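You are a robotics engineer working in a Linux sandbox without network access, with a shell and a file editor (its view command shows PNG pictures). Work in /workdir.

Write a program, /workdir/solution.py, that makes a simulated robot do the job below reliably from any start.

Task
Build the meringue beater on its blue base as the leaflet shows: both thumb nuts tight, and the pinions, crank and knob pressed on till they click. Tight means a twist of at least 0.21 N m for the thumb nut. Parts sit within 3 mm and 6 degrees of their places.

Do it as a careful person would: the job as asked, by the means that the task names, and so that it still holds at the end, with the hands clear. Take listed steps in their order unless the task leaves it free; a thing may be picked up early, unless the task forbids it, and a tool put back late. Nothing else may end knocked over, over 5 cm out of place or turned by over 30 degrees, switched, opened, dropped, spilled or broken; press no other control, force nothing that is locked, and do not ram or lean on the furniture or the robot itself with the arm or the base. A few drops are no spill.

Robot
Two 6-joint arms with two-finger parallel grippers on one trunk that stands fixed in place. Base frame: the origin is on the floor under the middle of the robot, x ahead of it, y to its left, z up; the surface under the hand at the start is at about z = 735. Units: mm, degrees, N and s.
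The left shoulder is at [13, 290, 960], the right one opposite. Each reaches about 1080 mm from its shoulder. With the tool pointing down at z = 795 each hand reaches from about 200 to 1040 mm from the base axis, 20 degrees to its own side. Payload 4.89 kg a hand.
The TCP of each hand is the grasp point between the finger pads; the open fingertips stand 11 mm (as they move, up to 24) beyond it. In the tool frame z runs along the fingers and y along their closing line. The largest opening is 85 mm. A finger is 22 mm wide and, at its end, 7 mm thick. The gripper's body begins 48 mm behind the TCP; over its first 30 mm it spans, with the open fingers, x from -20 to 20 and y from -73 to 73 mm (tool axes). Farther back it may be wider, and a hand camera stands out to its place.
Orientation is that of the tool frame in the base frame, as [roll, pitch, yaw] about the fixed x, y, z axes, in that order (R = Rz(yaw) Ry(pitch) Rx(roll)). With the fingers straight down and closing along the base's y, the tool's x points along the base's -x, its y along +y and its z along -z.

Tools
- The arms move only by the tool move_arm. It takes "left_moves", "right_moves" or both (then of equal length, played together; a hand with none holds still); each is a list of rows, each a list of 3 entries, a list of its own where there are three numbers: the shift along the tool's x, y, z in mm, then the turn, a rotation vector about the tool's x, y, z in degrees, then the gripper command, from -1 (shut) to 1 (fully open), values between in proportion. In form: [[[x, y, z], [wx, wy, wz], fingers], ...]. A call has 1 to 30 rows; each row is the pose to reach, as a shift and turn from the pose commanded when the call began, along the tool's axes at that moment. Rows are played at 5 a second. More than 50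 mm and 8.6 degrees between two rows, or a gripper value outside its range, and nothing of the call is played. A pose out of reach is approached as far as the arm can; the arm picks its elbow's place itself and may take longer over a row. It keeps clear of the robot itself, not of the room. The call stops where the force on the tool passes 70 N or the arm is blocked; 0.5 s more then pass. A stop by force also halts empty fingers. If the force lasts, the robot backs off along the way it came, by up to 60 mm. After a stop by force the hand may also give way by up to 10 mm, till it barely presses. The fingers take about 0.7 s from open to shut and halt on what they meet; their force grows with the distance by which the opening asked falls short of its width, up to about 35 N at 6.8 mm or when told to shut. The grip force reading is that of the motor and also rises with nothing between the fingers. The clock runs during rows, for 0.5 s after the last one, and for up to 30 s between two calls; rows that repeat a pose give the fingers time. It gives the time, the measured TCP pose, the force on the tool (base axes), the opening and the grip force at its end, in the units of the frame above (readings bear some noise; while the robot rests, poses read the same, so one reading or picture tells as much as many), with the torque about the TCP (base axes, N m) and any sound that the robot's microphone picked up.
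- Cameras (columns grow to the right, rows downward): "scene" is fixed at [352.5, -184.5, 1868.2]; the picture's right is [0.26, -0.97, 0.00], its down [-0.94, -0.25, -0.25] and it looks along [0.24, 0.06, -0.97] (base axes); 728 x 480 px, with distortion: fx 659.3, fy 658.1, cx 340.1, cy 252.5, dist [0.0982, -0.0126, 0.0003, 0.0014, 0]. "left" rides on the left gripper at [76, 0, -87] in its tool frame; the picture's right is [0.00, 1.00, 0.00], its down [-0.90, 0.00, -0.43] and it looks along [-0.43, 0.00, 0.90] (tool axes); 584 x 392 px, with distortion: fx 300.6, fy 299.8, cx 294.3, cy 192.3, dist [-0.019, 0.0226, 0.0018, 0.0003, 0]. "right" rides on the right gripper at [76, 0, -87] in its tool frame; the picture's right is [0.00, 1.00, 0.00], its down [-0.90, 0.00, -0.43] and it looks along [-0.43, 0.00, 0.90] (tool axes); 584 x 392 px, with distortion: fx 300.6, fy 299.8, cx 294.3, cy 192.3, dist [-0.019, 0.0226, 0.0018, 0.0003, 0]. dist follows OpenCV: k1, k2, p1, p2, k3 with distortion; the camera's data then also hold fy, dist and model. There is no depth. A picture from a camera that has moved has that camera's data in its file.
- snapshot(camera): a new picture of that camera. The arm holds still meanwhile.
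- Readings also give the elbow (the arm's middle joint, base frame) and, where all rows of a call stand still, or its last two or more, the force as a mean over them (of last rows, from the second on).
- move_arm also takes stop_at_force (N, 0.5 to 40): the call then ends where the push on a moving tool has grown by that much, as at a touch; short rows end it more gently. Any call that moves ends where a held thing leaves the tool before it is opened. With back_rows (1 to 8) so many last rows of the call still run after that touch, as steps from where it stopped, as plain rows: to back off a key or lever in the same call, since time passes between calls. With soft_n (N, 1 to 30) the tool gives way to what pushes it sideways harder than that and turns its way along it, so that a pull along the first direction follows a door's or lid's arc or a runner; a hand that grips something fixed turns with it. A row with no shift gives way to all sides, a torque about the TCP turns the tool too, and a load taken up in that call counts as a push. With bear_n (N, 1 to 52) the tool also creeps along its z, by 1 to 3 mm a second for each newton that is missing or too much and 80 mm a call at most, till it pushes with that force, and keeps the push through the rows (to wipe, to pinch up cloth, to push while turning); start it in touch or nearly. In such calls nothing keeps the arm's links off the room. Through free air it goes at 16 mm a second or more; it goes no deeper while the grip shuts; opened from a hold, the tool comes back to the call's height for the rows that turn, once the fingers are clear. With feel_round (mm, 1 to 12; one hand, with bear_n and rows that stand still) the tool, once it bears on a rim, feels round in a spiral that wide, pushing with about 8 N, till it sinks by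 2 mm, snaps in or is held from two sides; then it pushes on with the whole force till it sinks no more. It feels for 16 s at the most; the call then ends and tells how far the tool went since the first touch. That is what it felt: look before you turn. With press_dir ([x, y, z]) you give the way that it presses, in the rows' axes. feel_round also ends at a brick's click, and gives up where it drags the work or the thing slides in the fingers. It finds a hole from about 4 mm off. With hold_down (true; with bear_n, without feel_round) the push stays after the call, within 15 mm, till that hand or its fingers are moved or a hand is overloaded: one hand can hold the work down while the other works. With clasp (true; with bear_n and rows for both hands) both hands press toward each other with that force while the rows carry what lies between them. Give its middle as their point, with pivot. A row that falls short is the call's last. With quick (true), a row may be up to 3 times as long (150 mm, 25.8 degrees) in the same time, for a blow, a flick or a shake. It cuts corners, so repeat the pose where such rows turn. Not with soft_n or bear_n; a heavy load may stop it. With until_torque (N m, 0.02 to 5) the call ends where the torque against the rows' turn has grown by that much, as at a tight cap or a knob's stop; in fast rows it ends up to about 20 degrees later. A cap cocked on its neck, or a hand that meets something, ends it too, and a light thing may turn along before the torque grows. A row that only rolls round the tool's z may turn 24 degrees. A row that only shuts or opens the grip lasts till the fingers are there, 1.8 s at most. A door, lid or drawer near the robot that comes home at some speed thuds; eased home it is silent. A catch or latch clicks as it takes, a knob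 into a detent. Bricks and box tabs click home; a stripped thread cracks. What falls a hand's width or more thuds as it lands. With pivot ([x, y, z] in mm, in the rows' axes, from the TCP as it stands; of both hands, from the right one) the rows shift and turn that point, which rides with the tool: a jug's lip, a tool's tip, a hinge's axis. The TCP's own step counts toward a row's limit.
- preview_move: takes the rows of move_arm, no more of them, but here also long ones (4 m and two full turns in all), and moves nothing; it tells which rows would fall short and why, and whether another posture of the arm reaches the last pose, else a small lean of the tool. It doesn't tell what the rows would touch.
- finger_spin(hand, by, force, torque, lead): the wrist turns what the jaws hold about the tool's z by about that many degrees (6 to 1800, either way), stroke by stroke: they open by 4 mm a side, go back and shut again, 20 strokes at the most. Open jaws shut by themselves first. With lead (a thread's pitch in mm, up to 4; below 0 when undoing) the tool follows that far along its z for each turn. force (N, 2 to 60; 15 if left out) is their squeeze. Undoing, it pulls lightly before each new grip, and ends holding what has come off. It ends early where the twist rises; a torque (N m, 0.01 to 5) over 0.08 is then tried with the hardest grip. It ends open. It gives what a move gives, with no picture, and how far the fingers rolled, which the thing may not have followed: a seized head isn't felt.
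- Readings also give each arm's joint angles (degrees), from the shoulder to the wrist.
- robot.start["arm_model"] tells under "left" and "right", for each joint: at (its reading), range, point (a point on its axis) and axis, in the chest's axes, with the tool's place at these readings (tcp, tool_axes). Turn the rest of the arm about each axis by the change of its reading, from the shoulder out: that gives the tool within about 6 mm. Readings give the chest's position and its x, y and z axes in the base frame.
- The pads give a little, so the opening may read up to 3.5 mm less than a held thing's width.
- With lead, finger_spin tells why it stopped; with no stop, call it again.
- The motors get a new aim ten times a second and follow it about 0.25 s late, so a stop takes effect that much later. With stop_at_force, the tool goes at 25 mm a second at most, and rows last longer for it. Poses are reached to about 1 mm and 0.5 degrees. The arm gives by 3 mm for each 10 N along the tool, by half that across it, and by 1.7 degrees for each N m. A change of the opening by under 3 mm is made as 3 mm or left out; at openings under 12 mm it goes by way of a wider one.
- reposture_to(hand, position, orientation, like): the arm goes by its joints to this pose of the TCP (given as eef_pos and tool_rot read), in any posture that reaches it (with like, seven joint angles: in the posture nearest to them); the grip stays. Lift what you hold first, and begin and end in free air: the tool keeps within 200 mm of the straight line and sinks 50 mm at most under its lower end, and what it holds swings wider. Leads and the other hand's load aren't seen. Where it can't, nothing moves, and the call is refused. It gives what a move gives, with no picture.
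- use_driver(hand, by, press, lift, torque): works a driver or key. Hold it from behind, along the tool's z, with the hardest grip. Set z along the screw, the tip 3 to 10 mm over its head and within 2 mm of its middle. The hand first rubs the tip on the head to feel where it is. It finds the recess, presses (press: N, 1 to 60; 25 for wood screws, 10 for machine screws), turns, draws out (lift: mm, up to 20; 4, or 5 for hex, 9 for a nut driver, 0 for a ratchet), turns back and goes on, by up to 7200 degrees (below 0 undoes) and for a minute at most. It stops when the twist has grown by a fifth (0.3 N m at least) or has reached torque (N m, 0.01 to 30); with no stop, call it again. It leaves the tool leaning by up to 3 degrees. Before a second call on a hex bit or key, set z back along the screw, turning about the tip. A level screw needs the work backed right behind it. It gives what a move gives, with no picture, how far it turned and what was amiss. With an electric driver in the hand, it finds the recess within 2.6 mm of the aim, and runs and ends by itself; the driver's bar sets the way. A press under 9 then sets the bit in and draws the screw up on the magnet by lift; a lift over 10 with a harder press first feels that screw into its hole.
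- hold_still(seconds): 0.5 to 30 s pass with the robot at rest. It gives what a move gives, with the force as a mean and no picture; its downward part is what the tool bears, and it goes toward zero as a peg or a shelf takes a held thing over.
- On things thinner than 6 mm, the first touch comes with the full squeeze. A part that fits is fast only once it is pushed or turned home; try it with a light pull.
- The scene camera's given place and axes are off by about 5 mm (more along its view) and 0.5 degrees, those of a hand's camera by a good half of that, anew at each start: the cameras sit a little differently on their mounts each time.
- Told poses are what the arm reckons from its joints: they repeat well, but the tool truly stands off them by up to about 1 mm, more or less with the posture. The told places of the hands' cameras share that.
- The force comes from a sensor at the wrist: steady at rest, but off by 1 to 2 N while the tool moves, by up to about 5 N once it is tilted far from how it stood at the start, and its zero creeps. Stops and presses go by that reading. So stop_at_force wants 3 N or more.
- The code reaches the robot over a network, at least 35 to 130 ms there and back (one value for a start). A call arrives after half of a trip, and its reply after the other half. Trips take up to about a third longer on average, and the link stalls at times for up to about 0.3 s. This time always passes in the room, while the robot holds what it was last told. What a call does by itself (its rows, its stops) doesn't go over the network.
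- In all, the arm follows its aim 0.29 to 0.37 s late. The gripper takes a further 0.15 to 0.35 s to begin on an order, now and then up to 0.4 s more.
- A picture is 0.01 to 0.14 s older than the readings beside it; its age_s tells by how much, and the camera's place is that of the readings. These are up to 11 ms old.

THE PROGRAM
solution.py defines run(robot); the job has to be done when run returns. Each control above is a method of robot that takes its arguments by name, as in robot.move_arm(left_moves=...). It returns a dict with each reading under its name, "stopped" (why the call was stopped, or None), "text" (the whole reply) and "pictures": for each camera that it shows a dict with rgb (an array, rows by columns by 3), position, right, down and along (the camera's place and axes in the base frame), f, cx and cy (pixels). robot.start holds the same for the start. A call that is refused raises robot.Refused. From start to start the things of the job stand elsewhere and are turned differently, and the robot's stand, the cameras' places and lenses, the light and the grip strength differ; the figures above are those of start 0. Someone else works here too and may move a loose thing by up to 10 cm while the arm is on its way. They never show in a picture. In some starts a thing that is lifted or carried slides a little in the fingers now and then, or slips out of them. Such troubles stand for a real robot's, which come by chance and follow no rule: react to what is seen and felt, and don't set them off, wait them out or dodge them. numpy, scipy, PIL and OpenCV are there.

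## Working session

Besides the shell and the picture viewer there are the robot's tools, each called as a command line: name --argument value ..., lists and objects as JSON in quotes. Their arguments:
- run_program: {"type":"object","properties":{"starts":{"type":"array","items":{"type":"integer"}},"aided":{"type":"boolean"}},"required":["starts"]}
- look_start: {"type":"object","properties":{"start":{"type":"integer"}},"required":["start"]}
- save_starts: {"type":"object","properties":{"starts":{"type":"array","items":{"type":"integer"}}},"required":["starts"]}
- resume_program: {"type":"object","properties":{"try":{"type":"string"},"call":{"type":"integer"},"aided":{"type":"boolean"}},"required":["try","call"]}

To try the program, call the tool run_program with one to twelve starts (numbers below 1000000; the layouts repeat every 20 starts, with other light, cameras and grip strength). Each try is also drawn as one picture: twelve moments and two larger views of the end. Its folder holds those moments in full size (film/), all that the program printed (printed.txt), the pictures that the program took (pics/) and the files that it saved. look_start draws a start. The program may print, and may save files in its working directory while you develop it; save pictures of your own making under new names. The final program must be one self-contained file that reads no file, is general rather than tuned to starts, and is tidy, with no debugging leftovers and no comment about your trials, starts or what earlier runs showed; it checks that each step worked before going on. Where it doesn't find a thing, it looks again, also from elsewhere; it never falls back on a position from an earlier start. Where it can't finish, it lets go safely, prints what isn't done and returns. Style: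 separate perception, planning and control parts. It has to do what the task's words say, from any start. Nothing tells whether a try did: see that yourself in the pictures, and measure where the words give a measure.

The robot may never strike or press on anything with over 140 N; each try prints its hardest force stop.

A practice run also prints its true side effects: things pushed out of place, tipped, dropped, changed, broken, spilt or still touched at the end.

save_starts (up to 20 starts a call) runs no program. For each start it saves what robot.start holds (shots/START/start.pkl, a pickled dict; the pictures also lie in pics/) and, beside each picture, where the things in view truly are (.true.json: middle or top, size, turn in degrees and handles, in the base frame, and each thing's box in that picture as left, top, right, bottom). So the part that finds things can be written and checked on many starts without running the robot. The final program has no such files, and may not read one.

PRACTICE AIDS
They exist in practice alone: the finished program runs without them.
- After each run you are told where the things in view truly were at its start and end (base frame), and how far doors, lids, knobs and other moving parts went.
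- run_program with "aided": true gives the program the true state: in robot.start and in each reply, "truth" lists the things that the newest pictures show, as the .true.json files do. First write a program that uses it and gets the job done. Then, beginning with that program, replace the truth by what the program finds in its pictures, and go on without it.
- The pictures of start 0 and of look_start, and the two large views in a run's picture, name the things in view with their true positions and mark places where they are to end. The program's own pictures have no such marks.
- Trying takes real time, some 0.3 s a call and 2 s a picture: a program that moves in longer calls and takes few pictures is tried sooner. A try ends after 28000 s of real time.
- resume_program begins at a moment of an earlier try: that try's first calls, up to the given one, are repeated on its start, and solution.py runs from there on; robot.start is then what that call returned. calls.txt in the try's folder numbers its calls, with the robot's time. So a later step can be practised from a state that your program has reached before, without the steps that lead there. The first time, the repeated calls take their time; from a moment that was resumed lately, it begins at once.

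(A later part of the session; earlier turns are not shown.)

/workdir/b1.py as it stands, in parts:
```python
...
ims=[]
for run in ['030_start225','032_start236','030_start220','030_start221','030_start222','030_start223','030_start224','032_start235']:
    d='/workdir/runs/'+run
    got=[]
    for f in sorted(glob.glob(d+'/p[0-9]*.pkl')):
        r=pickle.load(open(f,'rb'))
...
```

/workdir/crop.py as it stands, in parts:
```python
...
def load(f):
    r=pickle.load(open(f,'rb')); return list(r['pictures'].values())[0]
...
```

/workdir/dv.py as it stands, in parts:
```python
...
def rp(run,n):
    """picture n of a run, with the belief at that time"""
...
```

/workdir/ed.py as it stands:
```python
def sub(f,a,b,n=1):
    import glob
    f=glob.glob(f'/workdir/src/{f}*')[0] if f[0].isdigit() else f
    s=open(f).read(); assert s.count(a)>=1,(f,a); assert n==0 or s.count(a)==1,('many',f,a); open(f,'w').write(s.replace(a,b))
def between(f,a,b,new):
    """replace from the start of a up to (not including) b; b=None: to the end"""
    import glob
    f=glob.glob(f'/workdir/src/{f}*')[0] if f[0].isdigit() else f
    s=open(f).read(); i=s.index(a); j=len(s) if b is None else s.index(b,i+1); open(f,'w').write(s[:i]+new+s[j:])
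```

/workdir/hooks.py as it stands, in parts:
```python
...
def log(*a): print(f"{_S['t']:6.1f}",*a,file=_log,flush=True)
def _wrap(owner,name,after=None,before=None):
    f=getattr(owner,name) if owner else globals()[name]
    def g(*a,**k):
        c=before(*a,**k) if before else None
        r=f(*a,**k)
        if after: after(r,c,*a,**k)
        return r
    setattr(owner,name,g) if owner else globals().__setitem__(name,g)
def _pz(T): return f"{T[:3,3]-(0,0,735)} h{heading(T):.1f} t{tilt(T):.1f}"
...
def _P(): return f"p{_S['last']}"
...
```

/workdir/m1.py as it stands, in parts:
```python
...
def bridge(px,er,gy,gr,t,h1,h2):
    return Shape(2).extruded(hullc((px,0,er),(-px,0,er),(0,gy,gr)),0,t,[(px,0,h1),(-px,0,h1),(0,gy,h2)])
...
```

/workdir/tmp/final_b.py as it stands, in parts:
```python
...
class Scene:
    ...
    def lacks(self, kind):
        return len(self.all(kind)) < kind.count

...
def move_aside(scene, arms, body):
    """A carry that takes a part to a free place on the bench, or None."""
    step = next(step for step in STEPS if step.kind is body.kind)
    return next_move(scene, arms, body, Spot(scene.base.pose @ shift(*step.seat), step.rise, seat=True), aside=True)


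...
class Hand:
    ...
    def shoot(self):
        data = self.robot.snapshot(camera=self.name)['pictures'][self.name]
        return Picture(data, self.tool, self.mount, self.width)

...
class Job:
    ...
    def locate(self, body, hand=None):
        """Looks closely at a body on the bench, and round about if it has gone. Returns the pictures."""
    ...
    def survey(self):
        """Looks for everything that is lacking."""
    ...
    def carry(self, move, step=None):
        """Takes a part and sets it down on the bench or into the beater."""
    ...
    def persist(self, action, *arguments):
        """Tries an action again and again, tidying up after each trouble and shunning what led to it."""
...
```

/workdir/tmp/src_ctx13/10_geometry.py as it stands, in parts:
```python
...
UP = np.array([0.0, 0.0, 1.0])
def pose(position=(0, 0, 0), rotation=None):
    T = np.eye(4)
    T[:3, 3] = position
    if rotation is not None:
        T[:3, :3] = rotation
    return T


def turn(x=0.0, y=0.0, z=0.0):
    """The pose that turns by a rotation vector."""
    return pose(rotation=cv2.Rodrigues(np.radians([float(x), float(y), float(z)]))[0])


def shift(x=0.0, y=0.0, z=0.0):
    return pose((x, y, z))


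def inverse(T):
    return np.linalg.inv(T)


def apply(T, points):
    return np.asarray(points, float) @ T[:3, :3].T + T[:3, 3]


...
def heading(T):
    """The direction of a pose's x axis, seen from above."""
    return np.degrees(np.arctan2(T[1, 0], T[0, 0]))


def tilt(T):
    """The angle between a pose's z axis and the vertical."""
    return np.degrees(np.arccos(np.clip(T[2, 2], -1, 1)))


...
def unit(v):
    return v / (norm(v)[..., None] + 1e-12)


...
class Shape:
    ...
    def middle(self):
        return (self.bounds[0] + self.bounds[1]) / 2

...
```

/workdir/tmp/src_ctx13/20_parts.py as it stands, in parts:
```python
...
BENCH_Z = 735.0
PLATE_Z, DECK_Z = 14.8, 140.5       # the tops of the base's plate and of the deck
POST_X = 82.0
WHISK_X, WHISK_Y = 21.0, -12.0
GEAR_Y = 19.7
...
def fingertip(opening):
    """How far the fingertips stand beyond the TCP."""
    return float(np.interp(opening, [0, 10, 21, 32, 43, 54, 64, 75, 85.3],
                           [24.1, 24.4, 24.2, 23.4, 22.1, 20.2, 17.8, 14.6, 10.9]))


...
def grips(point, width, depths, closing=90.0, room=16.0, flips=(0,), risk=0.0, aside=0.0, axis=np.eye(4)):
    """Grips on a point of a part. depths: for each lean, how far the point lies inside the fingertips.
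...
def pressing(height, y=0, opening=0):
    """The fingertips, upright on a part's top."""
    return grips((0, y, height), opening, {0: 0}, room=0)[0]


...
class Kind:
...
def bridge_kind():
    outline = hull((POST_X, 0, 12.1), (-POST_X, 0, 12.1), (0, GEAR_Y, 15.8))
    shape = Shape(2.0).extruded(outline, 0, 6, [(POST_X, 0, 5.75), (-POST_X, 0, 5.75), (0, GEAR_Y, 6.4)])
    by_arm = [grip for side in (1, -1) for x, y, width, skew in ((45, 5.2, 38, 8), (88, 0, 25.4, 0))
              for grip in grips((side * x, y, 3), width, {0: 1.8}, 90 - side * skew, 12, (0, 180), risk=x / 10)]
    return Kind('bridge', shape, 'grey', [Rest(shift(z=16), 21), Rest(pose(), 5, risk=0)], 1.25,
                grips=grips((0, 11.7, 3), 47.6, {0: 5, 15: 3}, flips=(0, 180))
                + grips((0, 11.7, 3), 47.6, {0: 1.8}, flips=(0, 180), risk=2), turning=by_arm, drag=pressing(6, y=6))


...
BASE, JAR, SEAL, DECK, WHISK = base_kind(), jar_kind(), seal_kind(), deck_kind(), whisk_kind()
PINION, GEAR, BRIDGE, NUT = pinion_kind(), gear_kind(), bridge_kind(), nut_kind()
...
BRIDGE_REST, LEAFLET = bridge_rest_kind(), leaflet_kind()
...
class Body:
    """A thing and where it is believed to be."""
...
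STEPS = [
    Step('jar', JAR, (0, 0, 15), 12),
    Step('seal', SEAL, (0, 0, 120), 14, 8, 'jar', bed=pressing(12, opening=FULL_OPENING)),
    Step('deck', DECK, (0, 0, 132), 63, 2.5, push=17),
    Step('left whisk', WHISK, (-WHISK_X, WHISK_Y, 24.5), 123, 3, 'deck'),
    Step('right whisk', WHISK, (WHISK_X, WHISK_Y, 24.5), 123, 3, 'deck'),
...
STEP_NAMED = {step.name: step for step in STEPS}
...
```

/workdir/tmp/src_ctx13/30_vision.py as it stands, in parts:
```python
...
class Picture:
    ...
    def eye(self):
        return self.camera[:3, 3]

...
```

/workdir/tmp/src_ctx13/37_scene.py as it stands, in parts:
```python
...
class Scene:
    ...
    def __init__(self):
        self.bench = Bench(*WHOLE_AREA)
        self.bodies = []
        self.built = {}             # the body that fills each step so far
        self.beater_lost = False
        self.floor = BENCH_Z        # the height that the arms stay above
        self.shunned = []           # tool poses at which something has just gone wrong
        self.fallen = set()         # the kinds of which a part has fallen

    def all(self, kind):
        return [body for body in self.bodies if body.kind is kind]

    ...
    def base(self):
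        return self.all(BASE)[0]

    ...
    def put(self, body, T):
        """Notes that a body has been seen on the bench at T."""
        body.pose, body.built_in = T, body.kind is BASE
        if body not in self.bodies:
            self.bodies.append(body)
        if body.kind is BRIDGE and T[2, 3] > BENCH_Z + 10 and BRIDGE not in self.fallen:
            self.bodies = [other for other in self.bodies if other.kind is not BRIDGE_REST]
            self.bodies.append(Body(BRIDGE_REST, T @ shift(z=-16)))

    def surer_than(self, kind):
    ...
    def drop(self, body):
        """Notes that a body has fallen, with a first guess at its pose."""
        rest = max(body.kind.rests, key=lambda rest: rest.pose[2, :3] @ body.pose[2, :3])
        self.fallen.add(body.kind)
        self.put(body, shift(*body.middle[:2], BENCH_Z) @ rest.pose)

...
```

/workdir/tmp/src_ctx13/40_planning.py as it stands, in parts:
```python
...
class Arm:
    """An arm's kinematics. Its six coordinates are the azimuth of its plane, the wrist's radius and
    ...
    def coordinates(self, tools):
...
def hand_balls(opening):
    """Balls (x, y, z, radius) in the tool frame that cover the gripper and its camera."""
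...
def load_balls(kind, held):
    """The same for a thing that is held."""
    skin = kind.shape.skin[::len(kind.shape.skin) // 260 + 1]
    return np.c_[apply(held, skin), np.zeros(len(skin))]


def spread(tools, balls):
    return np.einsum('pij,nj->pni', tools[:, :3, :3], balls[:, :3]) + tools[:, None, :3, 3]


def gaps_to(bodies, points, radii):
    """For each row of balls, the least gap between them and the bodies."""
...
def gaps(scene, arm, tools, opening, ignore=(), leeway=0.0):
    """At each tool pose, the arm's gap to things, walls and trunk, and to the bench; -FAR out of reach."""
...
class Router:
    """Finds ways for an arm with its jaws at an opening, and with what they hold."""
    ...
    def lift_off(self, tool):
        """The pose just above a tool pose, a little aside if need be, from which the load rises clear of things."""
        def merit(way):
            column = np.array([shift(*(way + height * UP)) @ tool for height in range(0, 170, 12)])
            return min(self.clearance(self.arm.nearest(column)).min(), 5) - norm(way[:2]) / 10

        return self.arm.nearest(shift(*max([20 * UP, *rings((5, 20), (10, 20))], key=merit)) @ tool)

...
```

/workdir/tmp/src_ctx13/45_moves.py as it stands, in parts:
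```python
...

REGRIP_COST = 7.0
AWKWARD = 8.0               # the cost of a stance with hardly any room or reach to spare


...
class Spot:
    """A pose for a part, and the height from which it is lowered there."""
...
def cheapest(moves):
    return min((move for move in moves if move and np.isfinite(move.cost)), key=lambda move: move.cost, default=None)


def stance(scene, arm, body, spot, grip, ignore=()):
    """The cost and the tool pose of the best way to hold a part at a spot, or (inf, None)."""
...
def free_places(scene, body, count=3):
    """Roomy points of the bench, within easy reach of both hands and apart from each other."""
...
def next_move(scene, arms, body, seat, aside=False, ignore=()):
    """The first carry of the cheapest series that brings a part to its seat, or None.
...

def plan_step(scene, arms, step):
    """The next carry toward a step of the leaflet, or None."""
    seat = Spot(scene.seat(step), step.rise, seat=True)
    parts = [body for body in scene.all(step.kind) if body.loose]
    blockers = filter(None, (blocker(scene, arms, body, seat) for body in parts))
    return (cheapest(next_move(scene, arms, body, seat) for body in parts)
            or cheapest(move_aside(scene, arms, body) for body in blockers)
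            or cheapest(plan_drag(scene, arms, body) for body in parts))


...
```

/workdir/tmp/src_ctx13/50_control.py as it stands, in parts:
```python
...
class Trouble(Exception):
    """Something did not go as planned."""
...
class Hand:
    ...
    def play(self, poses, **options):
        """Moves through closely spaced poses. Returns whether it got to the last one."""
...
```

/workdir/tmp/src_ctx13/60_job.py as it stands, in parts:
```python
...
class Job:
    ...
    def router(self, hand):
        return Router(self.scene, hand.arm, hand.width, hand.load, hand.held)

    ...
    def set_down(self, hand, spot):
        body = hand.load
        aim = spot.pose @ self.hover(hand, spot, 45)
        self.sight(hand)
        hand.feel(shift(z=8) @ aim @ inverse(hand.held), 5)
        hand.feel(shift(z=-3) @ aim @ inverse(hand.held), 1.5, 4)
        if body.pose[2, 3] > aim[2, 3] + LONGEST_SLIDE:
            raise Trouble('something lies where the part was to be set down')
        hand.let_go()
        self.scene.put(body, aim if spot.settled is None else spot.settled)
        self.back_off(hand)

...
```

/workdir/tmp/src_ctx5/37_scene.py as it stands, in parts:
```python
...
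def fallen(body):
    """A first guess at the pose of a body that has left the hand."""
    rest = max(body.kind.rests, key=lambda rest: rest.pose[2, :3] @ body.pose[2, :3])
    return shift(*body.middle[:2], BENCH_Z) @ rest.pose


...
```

```bash
cd /workdir && cat ed.py; cat src/00_head.py; sed -n 1,100p src/10_geometry.py; cat drop.py | head -40; cat topple.py; cat build.py
```

```text
def sub(f,a,b,n=1):
    import glob
    f=glob.glob(f'/workdir/src/{f}*')[0] if f[0].isdigit() else f
    s=open(f).read(); assert s.count(a)>=1,(f,a); assert n==0 or s.count(a)==1,('many',f,a); open(f,'w').write(s.replace(a,b))
def between(f,a,b,new):
    """replace from the start of a up to (not including) b; b=None: to the end"""
    import glob
    f=glob.glob(f'/workdir/src/{f}*')[0] if f[0].isdigit() else f
    s=open(f).read(); i=s.index(a); j=len(s) if b is None else s.index(b,i+1); open(f,'w').write(s[:i]+new+s[j:])
"""Builds the meringue beater on its base, in the order of the leaflet."""

from contextlib import suppress
from copy import copy
from dataclasses import dataclass, field, replace
from functools import cached_property, lru_cache
from itertools import product

import cv2
import numpy as np
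from scipy.ndimage import label, median_filter, minimum_filter1d
from scipy.spatial import ConvexHull
from scipy.spatial.transform import Rotation
# ----------------------------------------------------------------------------
# Geometry: poses are 4 x 4 matrices, lengths are mm, angles are degrees
# ----------------------------------------------------------------------------

UP = np.array([0.0, 0.0, 1.0])


def pose(position=(0, 0, 0), rotation=None):
    T = np.eye(4)
    T[:3, 3] = position
    if rotation is not None:
        T[:3, :3] = rotation
    return T


def turn(x=0.0, y=0.0, z=0.0):
    """The pose that turns by a rotation vector."""
    return pose(rotation=cv2.Rodrigues(np.radians([float(x), float(y), float(z)]))[0])


def shift(x=0.0, y=0.0, z=0.0):
    return pose((x, y, z))


def inverse(T):
    return np.linalg.inv(T)


def apply(T, points):
    return np.asarray(points, float) @ T[:3, :3].T + T[:3, 3]


def rotation_vector(T):
    return Rotation.from_matrix(T[:3, :3]).as_rotvec(degrees=True)


def heading(T):
    """The direction of a pose's x axis, seen from above."""
    return np.degrees(np.arctan2(T[1, 0], T[0, 0]))


def tilt(T):
    """The angle between a pose's z axis and the vertical."""
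    return np.degrees(np.arccos(np.clip(T[2, 2], -1, 1)))


def wrap(angle, period=360.0):
    return (angle + period / 2) % period - period / 2


def norm(v):
    return np.linalg.norm(v, axis=-1)


def unit(v):
    return v / (norm(v)[..., None] + 1e-12)


def about(point, T):
    """The motion T, carried out about the given point."""
    return shift(*point) @ T @ shift(*-np.asarray(point, float))


def blend(A, B, t):
    """The pose at fraction t of the straight way from A to B."""
    T = A @ turn(*(t * rotation_vector(inverse(A) @ B)))
    T[:3, 3] = (1 - t) * A[:3, 3] + t * B[:3, 3]
    return T


def circle(x, y, radius, count=72):
    a = np.linspace(0, 2 * np.pi, count, endpoint=False)
    return np.c_[x + radius * np.cos(a), y + radius * np.sin(a)]


def rings(*corners):
    """Points on level circles about the z axis, given as (radius, z)."""
    return np.array([(x, y, z) for radius, z in corners for x, y in circle(0, 0, radius, 16)])


def rectangle(x0, y0, x1, y1):
    return np.array([(x0, y0), (x1, y0), (x1, y1), (x0, y1)], float)


def hull(*circles):
    """The convex outline round circles given as (x, y, radius)."""
    points = np.vstack([circle(*c) for c in circles])
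    return points[ConvexHull(points).vertices]


def resample(outline, spacing):
    """Evenly spaced points of a closed, anticlockwise outline, and its directions there."""
    closed = np.vstack([outline, outline[:1]])
    sides = np.diff(closed, axis=0)
    run = np.r_[0, np.cumsum(norm(sides))]
    count = max(int(round(run[-1] / spacing)), 12)
    at = (np.arange(count) + 0.5) * run[-1] / count
    side = np.searchsorted(run, at) - 1
    along = unit(sides[side])
    return closed[side] + along * (at - run[side])[:, None], along
import random
def truth_of(body):
    t=[t for t in _S.get('truth') or [] if body.kind.name in t['name'] and 'rest' not in t['name'] and 'block' not in t['name'] and 'rack' not in t['name'] and (body.kind is not GEAR or 'drive' in t['name']) and (body.kind is not CRANK or 'knob' not in t['name']) and (body.kind is not JAR or 'seal' not in t['name'])]
    return [(x['centre'],x['tilt']) for x in sorted(t,key=lambda t:norm(body.middle-t['centre']))]
def one(job,body,rng):
    sc=job.scene; step=next(s for s in STEPS if s.kind is body.kind)
    move=next_move(sc,job.arms,body,Spot(sc.base.pose@shift(*step.seat),step.rise,seat=True))
    if not move: log('DROP no move',body.kind.name); return
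    hand=job.hand_of(move); job.grasp(hand,move); start=body.middle; t0=tilt(body.pose)
    hand.move(hand.arm.nearest(shift(z=20)@hand.tool),4)
    tool=stance(sc,hand.arm,body,move.spot,hand.grip)[1]
    h=max(step.rise+22,205-step.seat[2]) if move.spot.seat else 45
    rows=route(sc,hand.arm,hand.tool,hand.arm.nearest(shift(z=h)@tool),hand.width,body,hand.held)
    k=min(rng.randint(3,9),len(rows)-3); rows=rows[:k+3]
    steps=[inverse(hand.tool)@T for T in rows]; g=float(np.clip(2*(hand.width+25)/FULL_OPENING-1,-1,1))
    hand.opening=min(hand.width+25,FULL_OPENING)
    r=hand.robot.move_arm(**{f'{hand.name}_moves':[[s[:3,3].tolist(),rotation_vector(s).tolist(),-1 if i<k else g] for i,s in enumerate(steps)]})
    hand.read(r); at=body.middle; hand.load=None; hand.read(hand.robot.hold_still(seconds=1.5)); sc.drop(body)
    n=_S['n']
    try: job.locate(body,hand); res=f'FOUND {body.middle} t{tilt(body.pose):.0f}'
    except Trouble as e: res='LOST'
    log('DROP',body.kind.name,f't{t0:.0f} lean {move.grip.lean} from',start[:2],'at',at,f'p{n}-{_S["last"]}',res,'TRUE',truth_of(body)[:2],r.get('heard'))
    if body.kind is BRIDGE and res!='LOST':
        m=plan_drag(sc,job.arms,body); before=body.middle
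        if m:
            want=(m.spot.pose-body.pose)[:3,3]; job.drag(m); log('DROP drag',want,body.middle-before)
def run(robot):
    job=Job(robot); sc=job.scene; rng=random.Random(int(robot.start['left_eef_pos'][0]*10)); t=_time.process_time()
    job.persist(job.take_stock)
    for kinds in ((BRIDGE,PINION,NUT,CRANK,KNOB,GEAR,SEAL,DECK),(BRIDGE,PINION,NUT,CRANK,SEAL,DECK,WHISK,JAR)):
        for body in [b for k in kinds for b in sc.all(k)]:
            try: one(job,body,rng)
            except Trouble:
                with suppress(Trouble): job.recover()
            except Exception: log(traceback.format_exc())
    log('END')
def _build(j):
    j.persist(j.take_stock); sc=j.scene; b=sc.all(JAR)[0]; g45=[g for g in JAR.turning]
    want=int(abs(b.middle[1]))%2
    opts=[]
    for place in free_places(sc,b):
        for a in ((300,330,30,60) if want else (90,120,240,270)):
            spot=Spot(shift(*place)@turn(z=a)@JAR.tumbles[0].pose)
            for arm in j.arms:
                for g in g45: opts.append(Move(stance(sc,arm,b,spot,g)[0]+stance(sc,arm,b,Spot(b.pose),g)[0],b,arm,g,None,spot))
    m=cheapest(opts)
    try: j.carry(m)
    except Trouble: j.recover()
    log('LAID',_pz(b.pose)); sc.fallen.add(JAR); sc.forget(b)
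    j.persist(j.fit_part, STEPS[0]); j.done.append(STEPS[0])
Job.build=_build
import glob, sys, re
def source(final=False, upto='99'):
    parts=[open(f).read().rstrip('\n') for f in sorted(glob.glob('/workdir/src/*.py')) if f.split('/')[-1][:2]<=upto]
    text='\n\n\n'.join(parts)+'\n'
    if final:
        text=re.sub(r'\n*# ?BEGINDEV.*?# ?ENDDEV\n','\n',text,flags=re.S)
        text=''.join(l for l in text.splitlines(True) if not l.rstrip().endswith('#DEV'))
    return text
if __name__=='__main__':
    text=source('--final' in sys.argv)
    extra=[a for a in sys.argv[1:] if a.endswith('.py')]
    for f in extra: text+='\n\n'+open(f).read()
    open('/workdir/solution.py','w').write(text); compile(text,'solution.py','exec'); print(len(text.splitlines()),'lines')
```

```bash
cd /workdir && cat > e13.py <<'E'
from ed import *
sub('20',"POST_X = 82.0\n","POST_X, BRIDGE_END = 82.0, 94.1\n")
sub('20',"""    return Kind('bridge', shape,""","""    slanted = [grip for side in (1, -1)
               for grip in grips((side * 72, 1.4, 3), 28.2, {60: 2.9}, 90 - side * 8, 12, (0, 180), risk=12, aside=10)
               if side * grip.held[2, 0] < 0]
    return Kind('bridge', shape,""")
sub('20',"""flips=(0, 180), risk=2), turning=by_arm, drag=pressing(6, y=6))""","""flips=(0, 180), risk=2),
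                turning=by_arm + slanted, drag=pressing(6, y=6))""")
sub('37',"""        self.fallen = set()         # the kinds of which a part has fallen
""","""        self.fallen = set()         # the kinds of which a part has fallen
        self.bridge = None          # as last known, even while it is lost
        self.bridge_overturned = False
""")
sub('37',"""        body.pose, body.built_in = T, body.kind is BASE
        if body not in self.bodies:
            self.bodies.append(body)
        if body.kind is BRIDGE and T[2, 3] > BENCH_Z + 10 and BRIDGE not in self.fallen:
            self.bodies = [other for other in self.bodies if other.kind is not BRIDGE_REST]
            self.bodies.append(Body(BRIDGE_REST, T @ shift(z=-16)))
""","""        if body.kind is BRIDGE:
            self.follow_bridge(body, T)
        body.pose, body.built_in = T, body.kind is BASE
        if body not in self.bodies:
            self.bodies.append(body)

    def follow_bridge(self, body, T):
        \"\"\"Keeps track of the rest under the bridge, and of the face that is up. The faces look alike,
        but so long a part hardly swings round in a fall: where it seems to have, it has rolled over.\"\"\"
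        if BRIDGE in self.fallen:
            self.bridge_overturned ^= bool(T[:3, 0] @ self.bridge.pose[:3, 0] < 0)
        elif T[2, 3] > BENCH_Z + 10:
            self.bodies = [other for other in self.bodies if other.kind is not BRIDGE_REST]
            self.bodies.append(Body(BRIDGE_REST, T @ shift(z=-16)))
        self.bridge = body
""")
sub('37',"shift(*body.middle[:2], BENCH_Z) @ rest.pose)","shift(*body.middle[:2], BENCH_Z) @ turn(z=heading(body.pose)) @ rest.pose)")
sub('45',"""def plan_step(scene, arms, step):""","""def plan_turnover(scene, arms, body):
    \"\"\"The next carry toward leaning the bridge on one end, its other face uppermost; or None.\"\"\"
    def cost(spot):
        return min(stance(scene, arm, body, spot, grip)[0] for arm, grip in product(arms, BRIDGE.turning))

    flats = [shift(*place) @ turn(z=angle) for place, angle in product(free_places(scene, body), range(0, 360, 30))]
    leanings = [shift(end) @ turn(y=180 + np.sign(end) * 57) @ shift(end, 0, -6) for end in (BRIDGE_END, -BRIDGE_END)]
    return cheapest(next_move(scene, arms, body, min((Spot(T @ leaning, settled=T) for T in flats), key=cost))
                    for leaning in leanings if flats)


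def laying_rows(router, tool, point):
    \"\"\"Rows that lower a point of a leaning load in an arc about its foot, as far as there is room for the hand.\"\"\"
    skin, top = (apply(router.load.pose, points) for points in (router.load.kind.shape.skin, point))
    span = top - skin[skin[:, 2].argmin()]
    swung = [apply(turn(*(angle * unit(np.cross(UP, span)))), span) for angle in range(0, 56, 2)]
    tools = np.array([shift(*(each - span)) @ tool for each in swung])
    free = np.minimum(*gaps(router.scene, router.arm, tools, router.opening + 12, [router.load]))
    return [tool, *tools[np.minimum.accumulate(free) > 6]]


def plan_step(scene, arms, step):""")
sub('45',"""    return (cheapest(next_move(scene, arms, body, seat) for body in parts)
""","""    overturned = step.kind is BRIDGE and scene.bridge_overturned and len(scene.shunned) < TURNOVER_ATTEMPTS
    return (cheapest(plan_turnover(scene, arms, body) for body in parts if overturned)
            or cheapest(next_move(scene, arms, body, seat) for body in parts)
""")
sub('45',"REGRIP_COST = 7.0\n","REGRIP_COST = 7.0\nTURNOVER_ATTEMPTS = 6\n")
sub('60',"""            raise Trouble('something lies where the part was to be set down')
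""","""            raise Trouble('something lies where the part was to be set down')
        if body.kind is BRIDGE and spot.settled is not None:
            hand.play(laying_rows(self.router(hand), hand.tool, hand.grip.point), stop_at_force=12)
""")
E
python3 e13.py && cat > t13.py <<'E'
from dv import *
import sys
rng=np.random.default_rng(0); arms=[Arm(1),Arm(-1)]
for run,n in (('030_start225',104),('032_start236',93)):
    sc=rp(run,n).scene; b=sc.all(BRIDGE)[0]; sc.fallen.add(BRIDGE); sc.bridge=b; sc.bridge_overturned=True
    for k in range(5):
        t=time.time(); m=plan_step(sc,arms,STEP_NAMED['bridge'])
        print(run,f'{time.time()-t:.1f}s',m and (round(m.cost,1),m.arm.side,m.grip.lean,m.grip.point,m.spot.seat,m.spot.pose[:3,3],round(tilt(m.spot.pose))),sc.bridge_overturned)
        if not m or m.spot.seat: break
        tool=stance(sc,m.arm,b,m.spot,m.grip)[1]; r=Router(sc,m.arm,m.grip.width,b,m.grip.held)
        print('   pick q',m.arm.coordinates(m.pick[None])[0],'cam up',m.pick[2,0].round(2),'down q',m.arm.coordinates(tool[None])[0],tool[2,0].round(2))
        rows=r.rows(r.lift_off(m.pick),shift(z=45)@tool); print('   rows',rows and len(rows), rows and [round(tilt(T@m.grip.held)) for T in rows[::3]])
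        b.pose=m.spot.pose
        if m.spot.settled is not None:
            rows=laying_rows(r,tool,m.grip.point); print('   lay',len(rows),rows[0][:3,3],rows[-1][:3,3])
        sc.put(b,m.spot.pose if m.spot.settled is None else m.spot.settled)
E
python3 t13.py
```

```text
030_start225 8.8s (np.float64(29.2), -1, 0, (-88, 0, 3), False, array([540., 160., 735.]), 0) True
   pick q [  7.84 567.53  42.62   0.07   0.01  86.72] cam up -0.0 down q [ 34.47 574.17  42.08   0.     0.    55.53] -0.0
   rows 12 [0, 0, 0, 0]
030_start225 5.3s (np.float64(19.6), 1, 60, (72, 1.4, 3), False, array([747.88, 420.  , 817.19]), 123) True
   pick q [ 18.85 413.95 -20.33 -38.04 -50.59  44.64] cam up 0.87 down q [ 14.95 342.22 -64.81  63.27  -6.44 -10.73] -0.89
   rows 25 [0, 3, 25, 47, 68, 88, 107, 123, 123]
   lay 17 [683.17 419.59 876.35] [624.55 419.11 813.57]
030_start225 2.0s (np.float64(21.4), 1, 0, (0, 11.7, 3), False, array([540., 160., 735.]), 0) False
   pick q [ 13.13 525.92  39.51   0.    -0.   -13.13] cam up -0.0 down q [-13.   423.54  39.51   0.     0.    13.  ] -0.0
   rows 10 [0, 0, 0, 0]
030_start225 2.2s (np.float64(11.5), -1, 0, (0, 11.7, 3), True, array([806.49, -85.79, 901.83]), 0) False
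032_start236 5.2s (np.float64(20.1), -1, 60, (72, 1.4, 3), False, array([581.47,   3.94, 817.19]), 123) True
   pick q [ 36.54 676.04  -3.83 -51.28 -37.    25.72] cam up 0.87 down q [ 21.31 322.14 -64.18  62.49  14.66   0.01] -0.89
   rows 27 [0, 0, 13, 34, 55, 77, 99, 121, 123]
   lay 18 [525.63 -28.77 876.35] [472.83 -59.83 808.41]
032_start236 0.5s (np.float64(10.1), -1, 0, (0, 11.7, 3), True, array([775.22, -81.92, 900.45]), 0) False
```

```bash
cd /workdir && cat > turn13.py <<'E'
def _truth():
    return [(x['centre'],x['yaw'],x['tilt']) for x in _S.get('truth') or [] if x['name']=='gear bridge']
def _right(j):
    sc=j.scene
    for _ in range(5):
        if sc.lacks(BRIDGE): j.survey()
        b=sc.all(BRIDGE)[0]; j.locate(b); log('TURN state',sc.bridge_overturned,_pz(b.pose),_truth())
        if not sc.bridge_overturned: return
        m=plan_turnover(sc,j.arms,b)
        if not m: log('TURN none'); return
        j.carry(m)
def _lg(h):
    if h.load and h.load.kind is BRIDGE and h.grip.lean>30:
        h.shoot(); log('TURN before letting go',_P(),_truth())
_wrap(Hand,'let_go',before=_lg)
_wrap(Job,'sight',lambda r,c,j,h,*a: log('TURN sight',_P(),_truth(),h.load and (h.load.middle,round(tilt(h.load.pose)))))
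def _build(j):
    j.persist(j.take_stock); sc=j.scene
    j.persist(lambda: j.carry(move_aside(sc,j.arms,sc.all(BRIDGE)[0]))); sc.fallen.add(BRIDGE)
    for k in range(3):
        sc.bridge_overturned=True; j.persist(_right,j)
Job.build=_build
E
python3 build.py hooks.py turn13.py
```

```text
2747 lines
```

run_program --starts '[300,302,304,307]' --aided true

```text
start 300: the program ran to its end; ended at 145 s after 52 calls; force stops 0; side effects: none; picture: runs/038_start300/film.png
truly, at the start (base frame, mm): beater base middle [681.0, -56.0, 829.0], turned -89.0 degrees; beater jar middle [477.0, 150.0, 791.0], turned 88.0 degrees; jar seal middle [720.0, 151.0, 741.0], turned -96.0 degrees; gear deck middle [731.0, -306.0, 752.0], turned -93.0 degrees; beater whisk middle [577.0, 204.0, 752.0], turned -123.0 degrees; beater whisk middle [784.0, 182.0, 805.0], turned -165.0 degrees; red drive gear middle [525.0, -447.0, 763.0], turned 151.0 degrees; gear bridge middle [615.0, -304.0, 754.0], turned -90.0 degrees; brass pinion middle [578.0, 68.0, 743.0], turned 165.0 degrees; brass pinion middle [565.0, -131.0, 743.0], turned 48.0 degrees; thumb nut middle [572.0, 160.0, 743.0], turned -10.0 degrees; thumb nut middle [521.0, -8.0, 743.0], turned 145.0 degrees; beater crank middle [410.0, -201.0, 744.0], turned 50.0 degrees; wooden crank knob middle [816.0, 394.0, 746.0], turned -92.0 degrees; bridge rest middle [609.0, -304.0, 743.0], turned -90.0 degrees; whisk rack middle [685.0, 305.0, 800.0], turned -90.0 degrees
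truly, at the end (base frame, mm): beater base middle [681.0, -56.0, 829.0], turned -89.0 degrees; beater jar middle [477.0, 150.0, 791.0], turned 88.0 degrees; jar seal middle [720.0, 151.0, 741.0], turned -96.0 degrees; gear deck middle [731.0, -306.0, 752.0], turned -93.0 degrees; beater whisk middle [577.0, 204.0, 752.0], turned -123.0 degrees; beater whisk middle [784.0, 182.0, 805.0], turned -165.0 degrees; red drive gear middle [525.0, -447.0, 763.0], turned 151.0 degrees; gear bridge middle [880.0, -388.0, 738.0], turned 0.0 degrees; brass pinion middle [578.0, 68.0, 743.0], turned 165.0 degrees; brass pinion middle [565.0, -131.0, 743.0], turned 48.0 degrees; thumb nut middle [572.0, 160.0, 743.0], turned -10.0 degrees; thumb nut middle [521.0, -8.0, 743.0], turned 145.0 degrees; beater crank middle [410.0, -201.0, 744.0], turned 50.0 degrees; wooden crank knob middle [816.0, 394.0, 746.0], turned -92.0 degrees
Not done: jar, seal, deck, left whisk, right whisk, left pinion, right pinion, drive gear, bridge, left thumb nut, right thumb nut, crank, knob.
sim 145s cpu 51s pics 16

start 302: the program ran to its end; ended at 131 s after 48 calls; force stops 0; side effects: none; picture: runs/038_start302/film.png
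truly, at the start (base frame, mm): beater base middle [823.0, -26.0, 829.0], turned -89.0 degrees; beater jar middle [716.0, 166.0, 791.0], turned -84.0 degrees; jar seal middle [887.0, 164.0, 741.0], turned -93.0 degrees; gear deck middle [890.0, -285.0, 752.0], turned -90.0 degrees; beater whisk middle [923.0, 236.0, 805.0], turned -117.0 degrees; beater whisk middle [733.0, 262.0, 805.0], turned -87.0 degrees; red drive gear middle [607.0, -424.0, 763.0], turned 162.0 degrees; gear bridge middle [774.0, -271.0, 754.0], turned -78.0 degrees; brass pinion middle [555.0, 74.0, 743.0], turned -98.0 degrees; brass pinion middle [710.0, 67.0, 743.0], turned 72.0 degrees; thumb nut middle [616.0, 8.0, 743.0], turned 83.0 degrees; thumb nut middle [694.0, -82.0, 743.0], turned 106.0 degrees; beater crank middle [594.0, -49.0, 744.0], turned -158.0 degrees; wooden crank knob middle [497.0, 185.0, 746.0], turned -154.0 degrees; gear block middle [687.0, -225.0, 744.0], turned -90.0 degrees; bridge rest middle [769.0, -272.0, 743.0], turned -78.0 degrees
truly, at the end (base frame, mm): beater base middle [823.0, -26.0, 829.0], turned -89.0 degrees; beater jar middle [716.0, 166.0, 791.0], turned -84.0 degrees; jar seal middle [887.0, 164.0, 741.0], turned -93.0 degrees; gear deck middle [890.0, -285.0, 752.0], turned -90.0 degrees; beater whisk middle [923.0, 236.0, 805.0], turned -117.0 degrees; beater whisk middle [733.0, 262.0, 805.0], turned -87.0 degrees; red drive gear middle [607.0, -424.0, 763.0], turned 162.0 degrees; gear bridge middle [540.0, -212.0, 738.0], turned 180.0 degrees; brass pinion middle [555.0, 74.0, 743.0], turned -98.0 degrees; brass pinion middle [710.0, 67.0, 743.0], turned 72.0 degrees; thumb nut middle [616.0, 8.0, 743.0], turned 83.0 degrees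; thumb nut middle [694.0, -82.0, 743.0], turned 106.0 degrees; beater crank middle [594.0, -49.0, 744.0], turned -158.0 degrees; wooden crank knob middle [497.0, 185.0, 746.0], turned -154.0 degrees
Not done: jar, seal, deck, left whisk, right whisk, left pinion, right pinion, drive gear, bridge, left thumb nut, right thumb nut, crank, knob.
sim 131s cpu 48s pics 16

start 304: the program ran to its end; ended at 85 s after 27 calls; force stops 0; side effects: none; picture: runs/038_start304/film.png
truly, at the start (base frame, mm): beater base middle [700.0, -33.0, 829.0], turned -91.0 degrees; beater jar middle [513.0, 371.0, 791.0], turned 79.0 degrees; jar seal middle [679.0, 190.0, 741.0], turned -88.0 degrees; gear deck middle [737.0, -310.0, 752.0], turned -85.0 degrees; beater whisk middle [490.0, 217.0, 805.0], turned 7.0 degrees; beater whisk middle [695.0, 372.0, 805.0], turned -41.0 degrees; red drive gear middle [447.0, -35.0, 763.0], turned 51.0 degrees; gear bridge middle [615.0, -298.0, 754.0], turned -84.0 degrees; brass pinion middle [461.0, -156.0, 743.0], turned 165.0 degrees; brass pinion middle [531.0, 143.0, 743.0], turned -9.0 degrees; thumb nut middle [420.0, -211.0, 743.0], turned -52.0 degrees; thumb nut middle [462.0, -336.0, 743.0], turned 21.0 degrees; beater crank middle [570.0, -51.0, 744.0], turned 33.0 degrees; wooden crank knob middle [568.0, 23.0, 746.0], turned -5.0 degrees; bridge rest middle [610.0, -299.0, 743.0], turned -84.0 degrees; gear block middle [537.0, -225.0, 744.0], turned -90.0 degrees
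truly, at the end (base frame, mm): beater base middle [700.0, -33.0, 829.0], turned -91.0 degrees; beater jar middle [513.0, 371.0, 791.0], turned 79.0 degrees; jar seal middle [679.0, 190.0, 741.0], turned -88.0 degrees; gear deck middle [737.0, -310.0, 752.0], turned -85.0 degrees; beater whisk middle [490.0, 217.0, 805.0], turned 7.0 degrees; beater whisk middle [695.0, 372.0, 805.0], turned -41.0 degrees; red drive gear middle [447.0, -35.0, 763.0], turned 51.0 degrees; gear bridge middle [615.0, -298.0, 754.0], turned -84.0 degrees; brass pinion middle [461.0, -156.0, 743.0], turned 165.0 degrees; brass pinion middle [531.0, 143.0, 743.0], turned -9.0 degrees; thumb nut middle [420.0, -211.0, 743.0], turned -52.0 degrees; thumb nut middle [462.0, -336.0, 743.0], turned 21.0 degrees; beater crank middle [570.0, -51.0, 744.0], turned 33.0 degrees; wooden crank knob middle [568.0, 23.0, 746.0], turned -5.0 degrees
Trouble: AttributeError("'NoneType' object has no attribute 'body'").
Trouble: AttributeError("'NoneType' object has no attribute 'body'").
Trouble: AttributeError("'NoneType' object has no attribute 'body'").
Trouble: AttributeError("'NoneType' object has no attribute 'body'").
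Trouble: AttributeError("'NoneType' object has no attribute 'body'").
Trouble: AttributeError("'NoneType' object has no attribute 'body'").
Trouble: AttributeError("'NoneType' object has no attribute 'body'").
Trouble: AttributeError("'NoneType' object has no attribute 'body'").
Trouble: AttributeError("'NoneType' object has no attribute 'body'").
Trouble: AttributeError("'NoneType' object has no attribute 'body'").
Trouble: AttributeError("'NoneType' object has no attribute 'body'").
Trouble: AttributeError("'NoneType' object has no attribute 'body'").
Trouble: AttributeError("'NoneType' object has no attribute 'body'").
Trouble: AttributeError("'NoneType' object has no attribute 'body'").
Gave up: AttributeError("'NoneType' object has no attribute 'body'").
Not done: jar, seal, deck, left whisk, right whisk, left pinion, right pinion, drive gear, bridge, left thumb nut, right thumb nut, crank, knob.
sim 86s cpu 36s pics 10

start 307: the program ran to its end; ended at 55 s after 15 calls; force stops 0; side effects: none; picture: runs/038_start307/film.png
truly, at the start (base frame, mm): beater base middle [762.0, -101.0, 829.0], turned 170.0 degrees; beater jar middle [454.0, 202.0, 791.0], turned 58.0 degrees; jar seal middle [763.0, 97.0, 741.0], turned -6.0 degrees; gear deck middle [836.0, -300.0, 752.0], turned -86.0 degrees; beater whisk middle [805.0, 375.0, 805.0], turned -165.0 degrees; beater whisk middle [598.0, 8.0, 805.0], turned 146.0 degrees; red drive gear middle [598.0, -400.0, 763.0], turned -153.0 degrees; gear bridge middle [707.0, -349.0, 754.0], turned -88.0 degrees; brass pinion middle [686.0, 195.0, 743.0], turned 157.0 degrees; brass pinion middle [534.0, -252.0, 743.0], turned -104.0 degrees; thumb nut middle [551.0, -173.0, 743.0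], turned -76.0 degrees; thumb nut middle [555.0, -121.0, 743.0], turned -63.0 degrees; beater crank middle [603.0, -189.0, 744.0], turned -87.0 degrees; wooden crank knob middle [617.0, 277.0, 746.0], turned 68.0 degrees; gear block middle [637.0, -275.0, 744.0], turned -90.0 degrees; bridge rest middle [701.0, -349.0, 743.0], turned -88.0 degrees
truly, at the end (base frame, mm): beater base middle [762.0, -101.0, 829.0], turned 170.0 degrees; beater jar middle [454.0, 202.0, 791.0], turned 58.0 degrees; jar seal middle [763.0, 97.0, 741.0], turned -6.0 degrees; gear deck middle [836.0, -300.0, 752.0], turned -86.0 degrees; beater whisk middle [805.0, 375.0, 805.0], turned -165.0 degrees; beater whisk middle [598.0, 8.0, 805.0], turned 146.0 degrees; red drive gear middle [598.0, -400.0, 763.0], turned -153.0 degrees; gear bridge middle [707.0, -349.0, 754.0], turned -88.0 degrees; brass pinion middle [686.0, 195.0, 743.0], turned 157.0 degrees; brass pinion middle [534.0, -252.0, 743.0], turned -104.0 degrees; thumb nut middle [551.0, -173.0, 743.0], turned -76.0 degrees; thumb nut middle [555.0, -121.0, 743.0], turned -63.0 degrees; beater crank middle [603.0, -189.0, 744.0], turned -87.0 degrees; wooden crank knob middle [617.0, 277.0, 746.0], turned 68.0 degrees
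Trouble: AttributeError("'NoneType' object has no attribute 'body'").
Trouble: AttributeError("'NoneType' object has no attribute 'body'").
Trouble: AttributeError("'NoneType' object has no attribute 'body'").
Trouble: AttributeError("'NoneType' object has no attribute 'body'").
Trouble: AttributeError("'NoneType' object has no attribute 'body'").
Trouble: AttributeError("'NoneType' object has no attribute 'body'").
Trouble: AttributeError("'NoneType' object has no attribute 'body'").
Trouble: AttributeError("'NoneType' object has no attribute 'body'").
Trouble: AttributeError("'NoneType' object has no attribute 'body'").
Trouble: AttributeError("'NoneType' object has no attribute 'body'").
Trouble: AttributeError("'NoneType' object has no attribute 'body'").
Trouble: AttributeError("'NoneType' object has no attribute 'body'").
Trouble: AttributeError("'NoneType' object has no attribute 'body'").
Trouble: AttributeError("'NoneType' object has no attribute 'body'").
Gave up: AttributeError("'NoneType' object has no attribute 'body'").
Not done: jar, seal, deck, left whisk, right whisk, left pinion, right pinion, drive gear, bridge, left thumb nut, right thumb nut, crank, knob.
sim 55s cpu 32s pics 6
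```

```bash
cd /workdir && grep -h "TURN\|TROUBLE" runs/038_start30[02]/log.txt | cut -c1-200 | head; cat > t14.py <<'E'
from dv import *
import sys, multiprocessing as mp
arms=[Arm(1),Arm(-1)]
def one(d):
    run=d.split('/')[-1]; n=None
    for f in sorted(glob.glob(d+'/p[0-9]*.pkl')):
        r=pickle.load(open(f,'rb'))
        if 'drive gear' in r['built']: n=int(f[-7:-4]); break
    if n is None: return run+' -'
    sc=rp(run,n).scene; b=sc.all(BRIDGE)[0]; sc.fallen.add(BRIDGE); sc.bridge=b; rng=np.random.default_rng(int(run[-3:]))
    others=[o for o in sc.bodies if o is not b]
    while True:
        T=shift(*(b.middle[:2]+(sc.base.middle-b.middle)[:2]*rng.random()+rng.normal(0,70,2)),735)@turn(z=heading(b.pose)+180+rng.normal(0,15))
        P=spread(T[None],load_balls(BRIDGE,np.eye(4)))
        if gaps_to(others,P,np.zeros(P.shape[1]))[0]>2: break
    sc.put(b,T); out=[run,len(free_places(sc,b))]
    for k in range(6):
        m=plan_step(sc,arms,STEP_NAMED['bridge'])
        if not m: out.append('NONE'); break
        out.append(f"{'drag' if m.grip is BRIDGE.drag else 'seat' if m.spot.seat else 'FLIP' if m.spot.settled is not None else 'move'}{m.grip.lean}:{m.cost:.0f}")
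        if m.spot.seat: break
        b.pose=m.spot.pose
        if m.spot.settled is not None:
            tool=stance(sc,m.arm,b,m.spot,m.grip)[1]; r=Router(sc,m.arm,m.grip.width,b,m.grip.held); rows=r.rows(r.lift_off(m.pick),shift(z=45)@tool)
            out.append(f'(rows {rows and len(rows)} lay {len(laying_rows(r,tool,m.grip.point))})')
        sc.put(b,m.spot.pose if m.spot.settled is None else m.spot.settled)
    return ' '.join(map(str,out))+(' STILL OVER' if sc.bridge_overturned else '')
with mp.Pool(4) as p:
    for l in p.imap(one,sorted(glob.glob('/workdir/runs/03[02]_*'))): print(l,flush=True)
E
time python3 t14.py
```

```text
  82.9 TURN sight p9 [([880.0, -388.0, 783.0], 0.0, 0)] (array([ 880. , -387.9,  782.4]), 0)
 101.8 TURN state True [ 880.2 -399.8   -0.1] h0.0 t0.0 [([880.0, -388.0, 738.0], 0.0, 0)]
 101.8 TURN none
 116.6 TURN state True [ 880.1 -399.6   -0.2] h0.1 t0.0 [([880.0, -388.0, 738.0], 0.0, 0)]
 116.6 TURN none
 131.5 TURN state True [ 880.2 -399.8    0. ] h-0.0 t0.0 [([880.0, -388.0, 738.0], 0.0, 0)]
 131.5 TURN none
  71.2 TURN sight p9 [([540.0, -212.0, 783.0], 180.0, 0)] (array([ 539.8, -211.6,  783.1]), 0)
  88.9 TURN state True [ 539.8 -199.8    0.3] h-180.0 t0.0 [([540.0, -212.0, 738.0], 180.0, 0)]
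  88.9 TURN none
030_start220 3 seat0:18 STILL OVER
030_start221 3 move0:27 seat0:11 STILL OVER
030_start222 3 seat0:16 STILL OVER
030_start223 3 seat0:10 STILL OVER
030_start224 3 seat0:11 STILL OVER
030_start225 3 seat0:12 STILL OVER
030_start226 3 seat0:12 STILL OVER
030_start227 3 seat0:13 STILL OVER
030_start228 2 seat0:11 STILL OVER
030_start229 3 seat0:16 STILL OVER
030_start230 3 move0:27 seat0:10 STILL OVER
030_start233 3 seat0:14 STILL OVER
032_start232 3 move0:23 seat0:10 STILL OVER
032_start234 3 seat0:11 STILL OVER
032_start235 3 seat0:12 STILL OVER
032_start236 3 seat0:10 STILL OVER
032_start237 3 seat0:11 STILL OVER
032_start238 -
032_start239 3 seat0:11 STILL OVER
032_start241 3 seat0:11 STILL OVER
032_start245 3 seat0:11 STILL OVER
032_start248 2 seat0:13 STILL OVER
032_start251 -
032_start258 -
real	1m39.421s
user	3m15.017s
sys	0m0.230s
```

```bash
cd /workdir && cat > t15.py <<'E'
from dv import *
arms=[Arm(1),Arm(-1)]
sc=rp('032_start236',93).scene; b=sc.all(BRIDGE)[0]; sc.fallen.add(BRIDGE); sc.bridge=b
print(b.pose[:3,3],free_places(sc,b))
for g in BRIDGE.turning:
    if g.lean>30:
        T=inverse(g.held); 
        for o,dz in ((g.width,0),(g.opening,fingertip(g.width)-fingertip(g.opening))):
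            B=hand_balls(round(o)); z=apply(T@shift(z=dz),B[:,:3])[:,2]-B[:,3]; i=np.argsort(z)[:3]; print(g.point,T[2,0].round(2),z[i],B[i[0]])
for p in free_places(sc,b):
    for a in (0,90,180,270):
        print(p,a,[round(min(stance(sc,arm,b,Spot(shift(*p)@turn(z=a),margin=m),g)[0] for g in BRIDGE.turning if g.lean>30),1) for arm in arms for m in (0.3,0.7)])
E
python3 t15.py
```

```text
[ 536.58 -164.21  735.25] [array([540., -20., 735.]), array([560., 380., 735.]), array([ 880., -420.,  735.])]
(72, 1.4, 3) 0.87 [0.68 0.68 0.68] [-11.    14.    23.69   0.  ]
(72, 1.4, 3) 0.87 [0.67 0.67 0.67] [-11.    20.    22.45   0.  ]
(72, 1.4, 3) -0.87 [-28.97   0.68   0.68] [  82.    0. -100.   30.]
(72, 1.4, 3) -0.87 [-29.59   0.67   0.67] [  82.    0. -100.   30.]
(-72, 1.4, 3) -0.87 [-28.97   0.68   0.68] [  82.    0. -100.   30.]
(-72, 1.4, 3) -0.87 [-29.59   0.67   0.67] [  82.    0. -100.   30.]
(-72, 1.4, 3) 0.87 [0.68 0.68 0.68] [-11.    14.    23.69   0.  ]
(-72, 1.4, 3) 0.87 [0.67 0.67 0.67] [-11.    20.    22.45   0.  ]
[540. -20. 735.] 0 [inf, inf, inf, inf]
[540. -20. 735.] 90 [inf, inf, inf, inf]
[540. -20. 735.] 180 [inf, inf, inf, inf]
[540. -20. 735.] 270 [np.float64(6.3), inf, np.float64(6.1), inf]
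[560. 380. 735.] 0 [inf, inf, inf, inf]
[560. 380. 735.] 90 [inf, inf, inf, inf]
[560. 380. 735.] 180 [inf, inf, inf, inf]
[560. 380. 735.] 270 [np.float64(6.2), inf, inf, inf]
[ 880. -420.  735.] 0 [inf, inf, inf, inf]
[ 880. -420.  735.] 90 [inf, inf, inf, inf]
[ 880. -420.  735.] 180 [inf, inf, inf, inf]
[ 880. -420.  735.] 270 [inf, inf, inf, inf]
```

```bash
cd /workdir && python3 - <<'E'
from ed import *
sub('20',"{60: 2.9}","{55: 2.3}")
sub('45',"np.sign(end) * 57","np.sign(end) * 60")
E
python3 t15.py | tail -13; time python3 t14.py
```

```text
(-72, 1.4, 3) 0.82 [0.85 0.85 0.85] [-11.    20.    22.45   0.  ]
[540. -20. 735.] 0 [inf, inf, inf, inf]
[540. -20. 735.] 90 [np.float64(10.2), np.float64(10.2), np.float64(4.2), np.float64(4.2)]
[540. -20. 735.] 180 [inf, inf, inf, inf]
[540. -20. 735.] 270 [np.float64(4.4), np.float64(4.4), np.float64(4.0), np.float64(4.0)]
[560. 380. 735.] 0 [inf, inf, inf, inf]
[560. 380. 735.] 90 [np.float64(10.8), np.float64(10.8), np.float64(10.7), np.float64(10.7)]
[560. 380. 735.] 180 [inf, inf, inf, inf]
[560. 380. 735.] 270 [np.float64(4.8), np.float64(4.8), np.float64(5.2), np.float64(5.2)]
[ 880. -420.  735.] 0 [inf, inf, inf, inf]
[ 880. -420.  735.] 90 [inf, inf, inf, inf]
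[ 880. -420.  735.] 180 [inf, inf, inf, inf]
[ 880. -420.  735.] 270 [inf, inf, inf, inf]
030_start220 3 move0:34 FLIP55:19 (rows 25 lay 17) seat0:11
030_start221 3 move0:35 FLIP55:19 (rows 25 lay 17) seat0:11
030_start222 3 move0:33 FLIP55:19 (rows 27 lay 17) seat0:11
030_start223 3 move0:30 FLIP55:20 (rows 27 lay 16) seat0:10
030_start224 3 move0:30 FLIP55:20 (rows 27 lay 17) seat0:10
030_start225 3 move0:30 FLIP55:19 (rows 25 lay 17) move0:21 seat0:11
030_start226 3 move0:33 FLIP55:21 (rows 34 lay 17) seat0:12
030_start227 3 move0:31 FLIP55:20 (rows 28 lay 18) seat0:12
030_start228 2 move0:30 FLIP55:19 (rows 25 lay 18) move0:21 seat0:11
030_start229 3 move0:33 FLIP55:19 (rows 26 lay 15) seat0:12
030_start230 3 move0:38 FLIP55:20 (rows 34 lay 17) seat0:11
030_start233 3 move0:32 FLIP55:19 (rows 26 lay 17) seat0:11
032_start232 3 move0:33 FLIP55:19 (rows 34 lay 17) seat0:11
032_start234 3 move0:31 FLIP55:20 (rows 30 lay 17) seat0:11
032_start235 3 FLIP55:27 (rows 29 lay 17) seat0:11
032_start236 3 move0:30 FLIP55:19 (rows 25 lay 17) seat0:10
032_start237 3 move0:30 FLIP55:19 (rows 27 lay 17) seat0:10
032_start238 -
032_start239 3 FLIP55:26 (rows 27 lay 18) seat0:10
032_start241 3 move0:30 FLIP55:19 (rows 25 lay 17) seat0:10
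032_start245 3 move0:30 FLIP55:19 (rows 27 lay 17) move0:20 seat0:10
032_start248 2 move0:31 FLIP55:19 (rows 25 lay 18) move0:22 seat0:12
032_start251 -
032_start258 -
real	2m47.659s
user	5m31.643s
sys	0m0.189s
```

```bash
cd /workdir && python3 - <<'E'
from ed import *
between('turn13.py','def _build',None,'''def _build(j):
    j.persist(j.take_stock); sc=j.scene
    j.persist(j.bring_within_reach)
    for step in STEPS[:8]:
        for h in j.hands: h.clicked=False
        j.persist(j.fit_part,step); j.done.append(step)
    j.persist(lambda: j.carry(move_aside(sc,j.arms,sc.all(BRIDGE)[0]))); sc.fallen.add(BRIDGE)
    for k in range(4):
        sc.bridge_overturned=True; j.persist(_right,j)
    j.persist(j.fit_part,STEPS[8]); j.done.append(STEPS[8])
Job.build=_build
ATTEMPTS=6
''')
E
python3 build.py hooks.py turn13.py
```

```text
2753 lines
```

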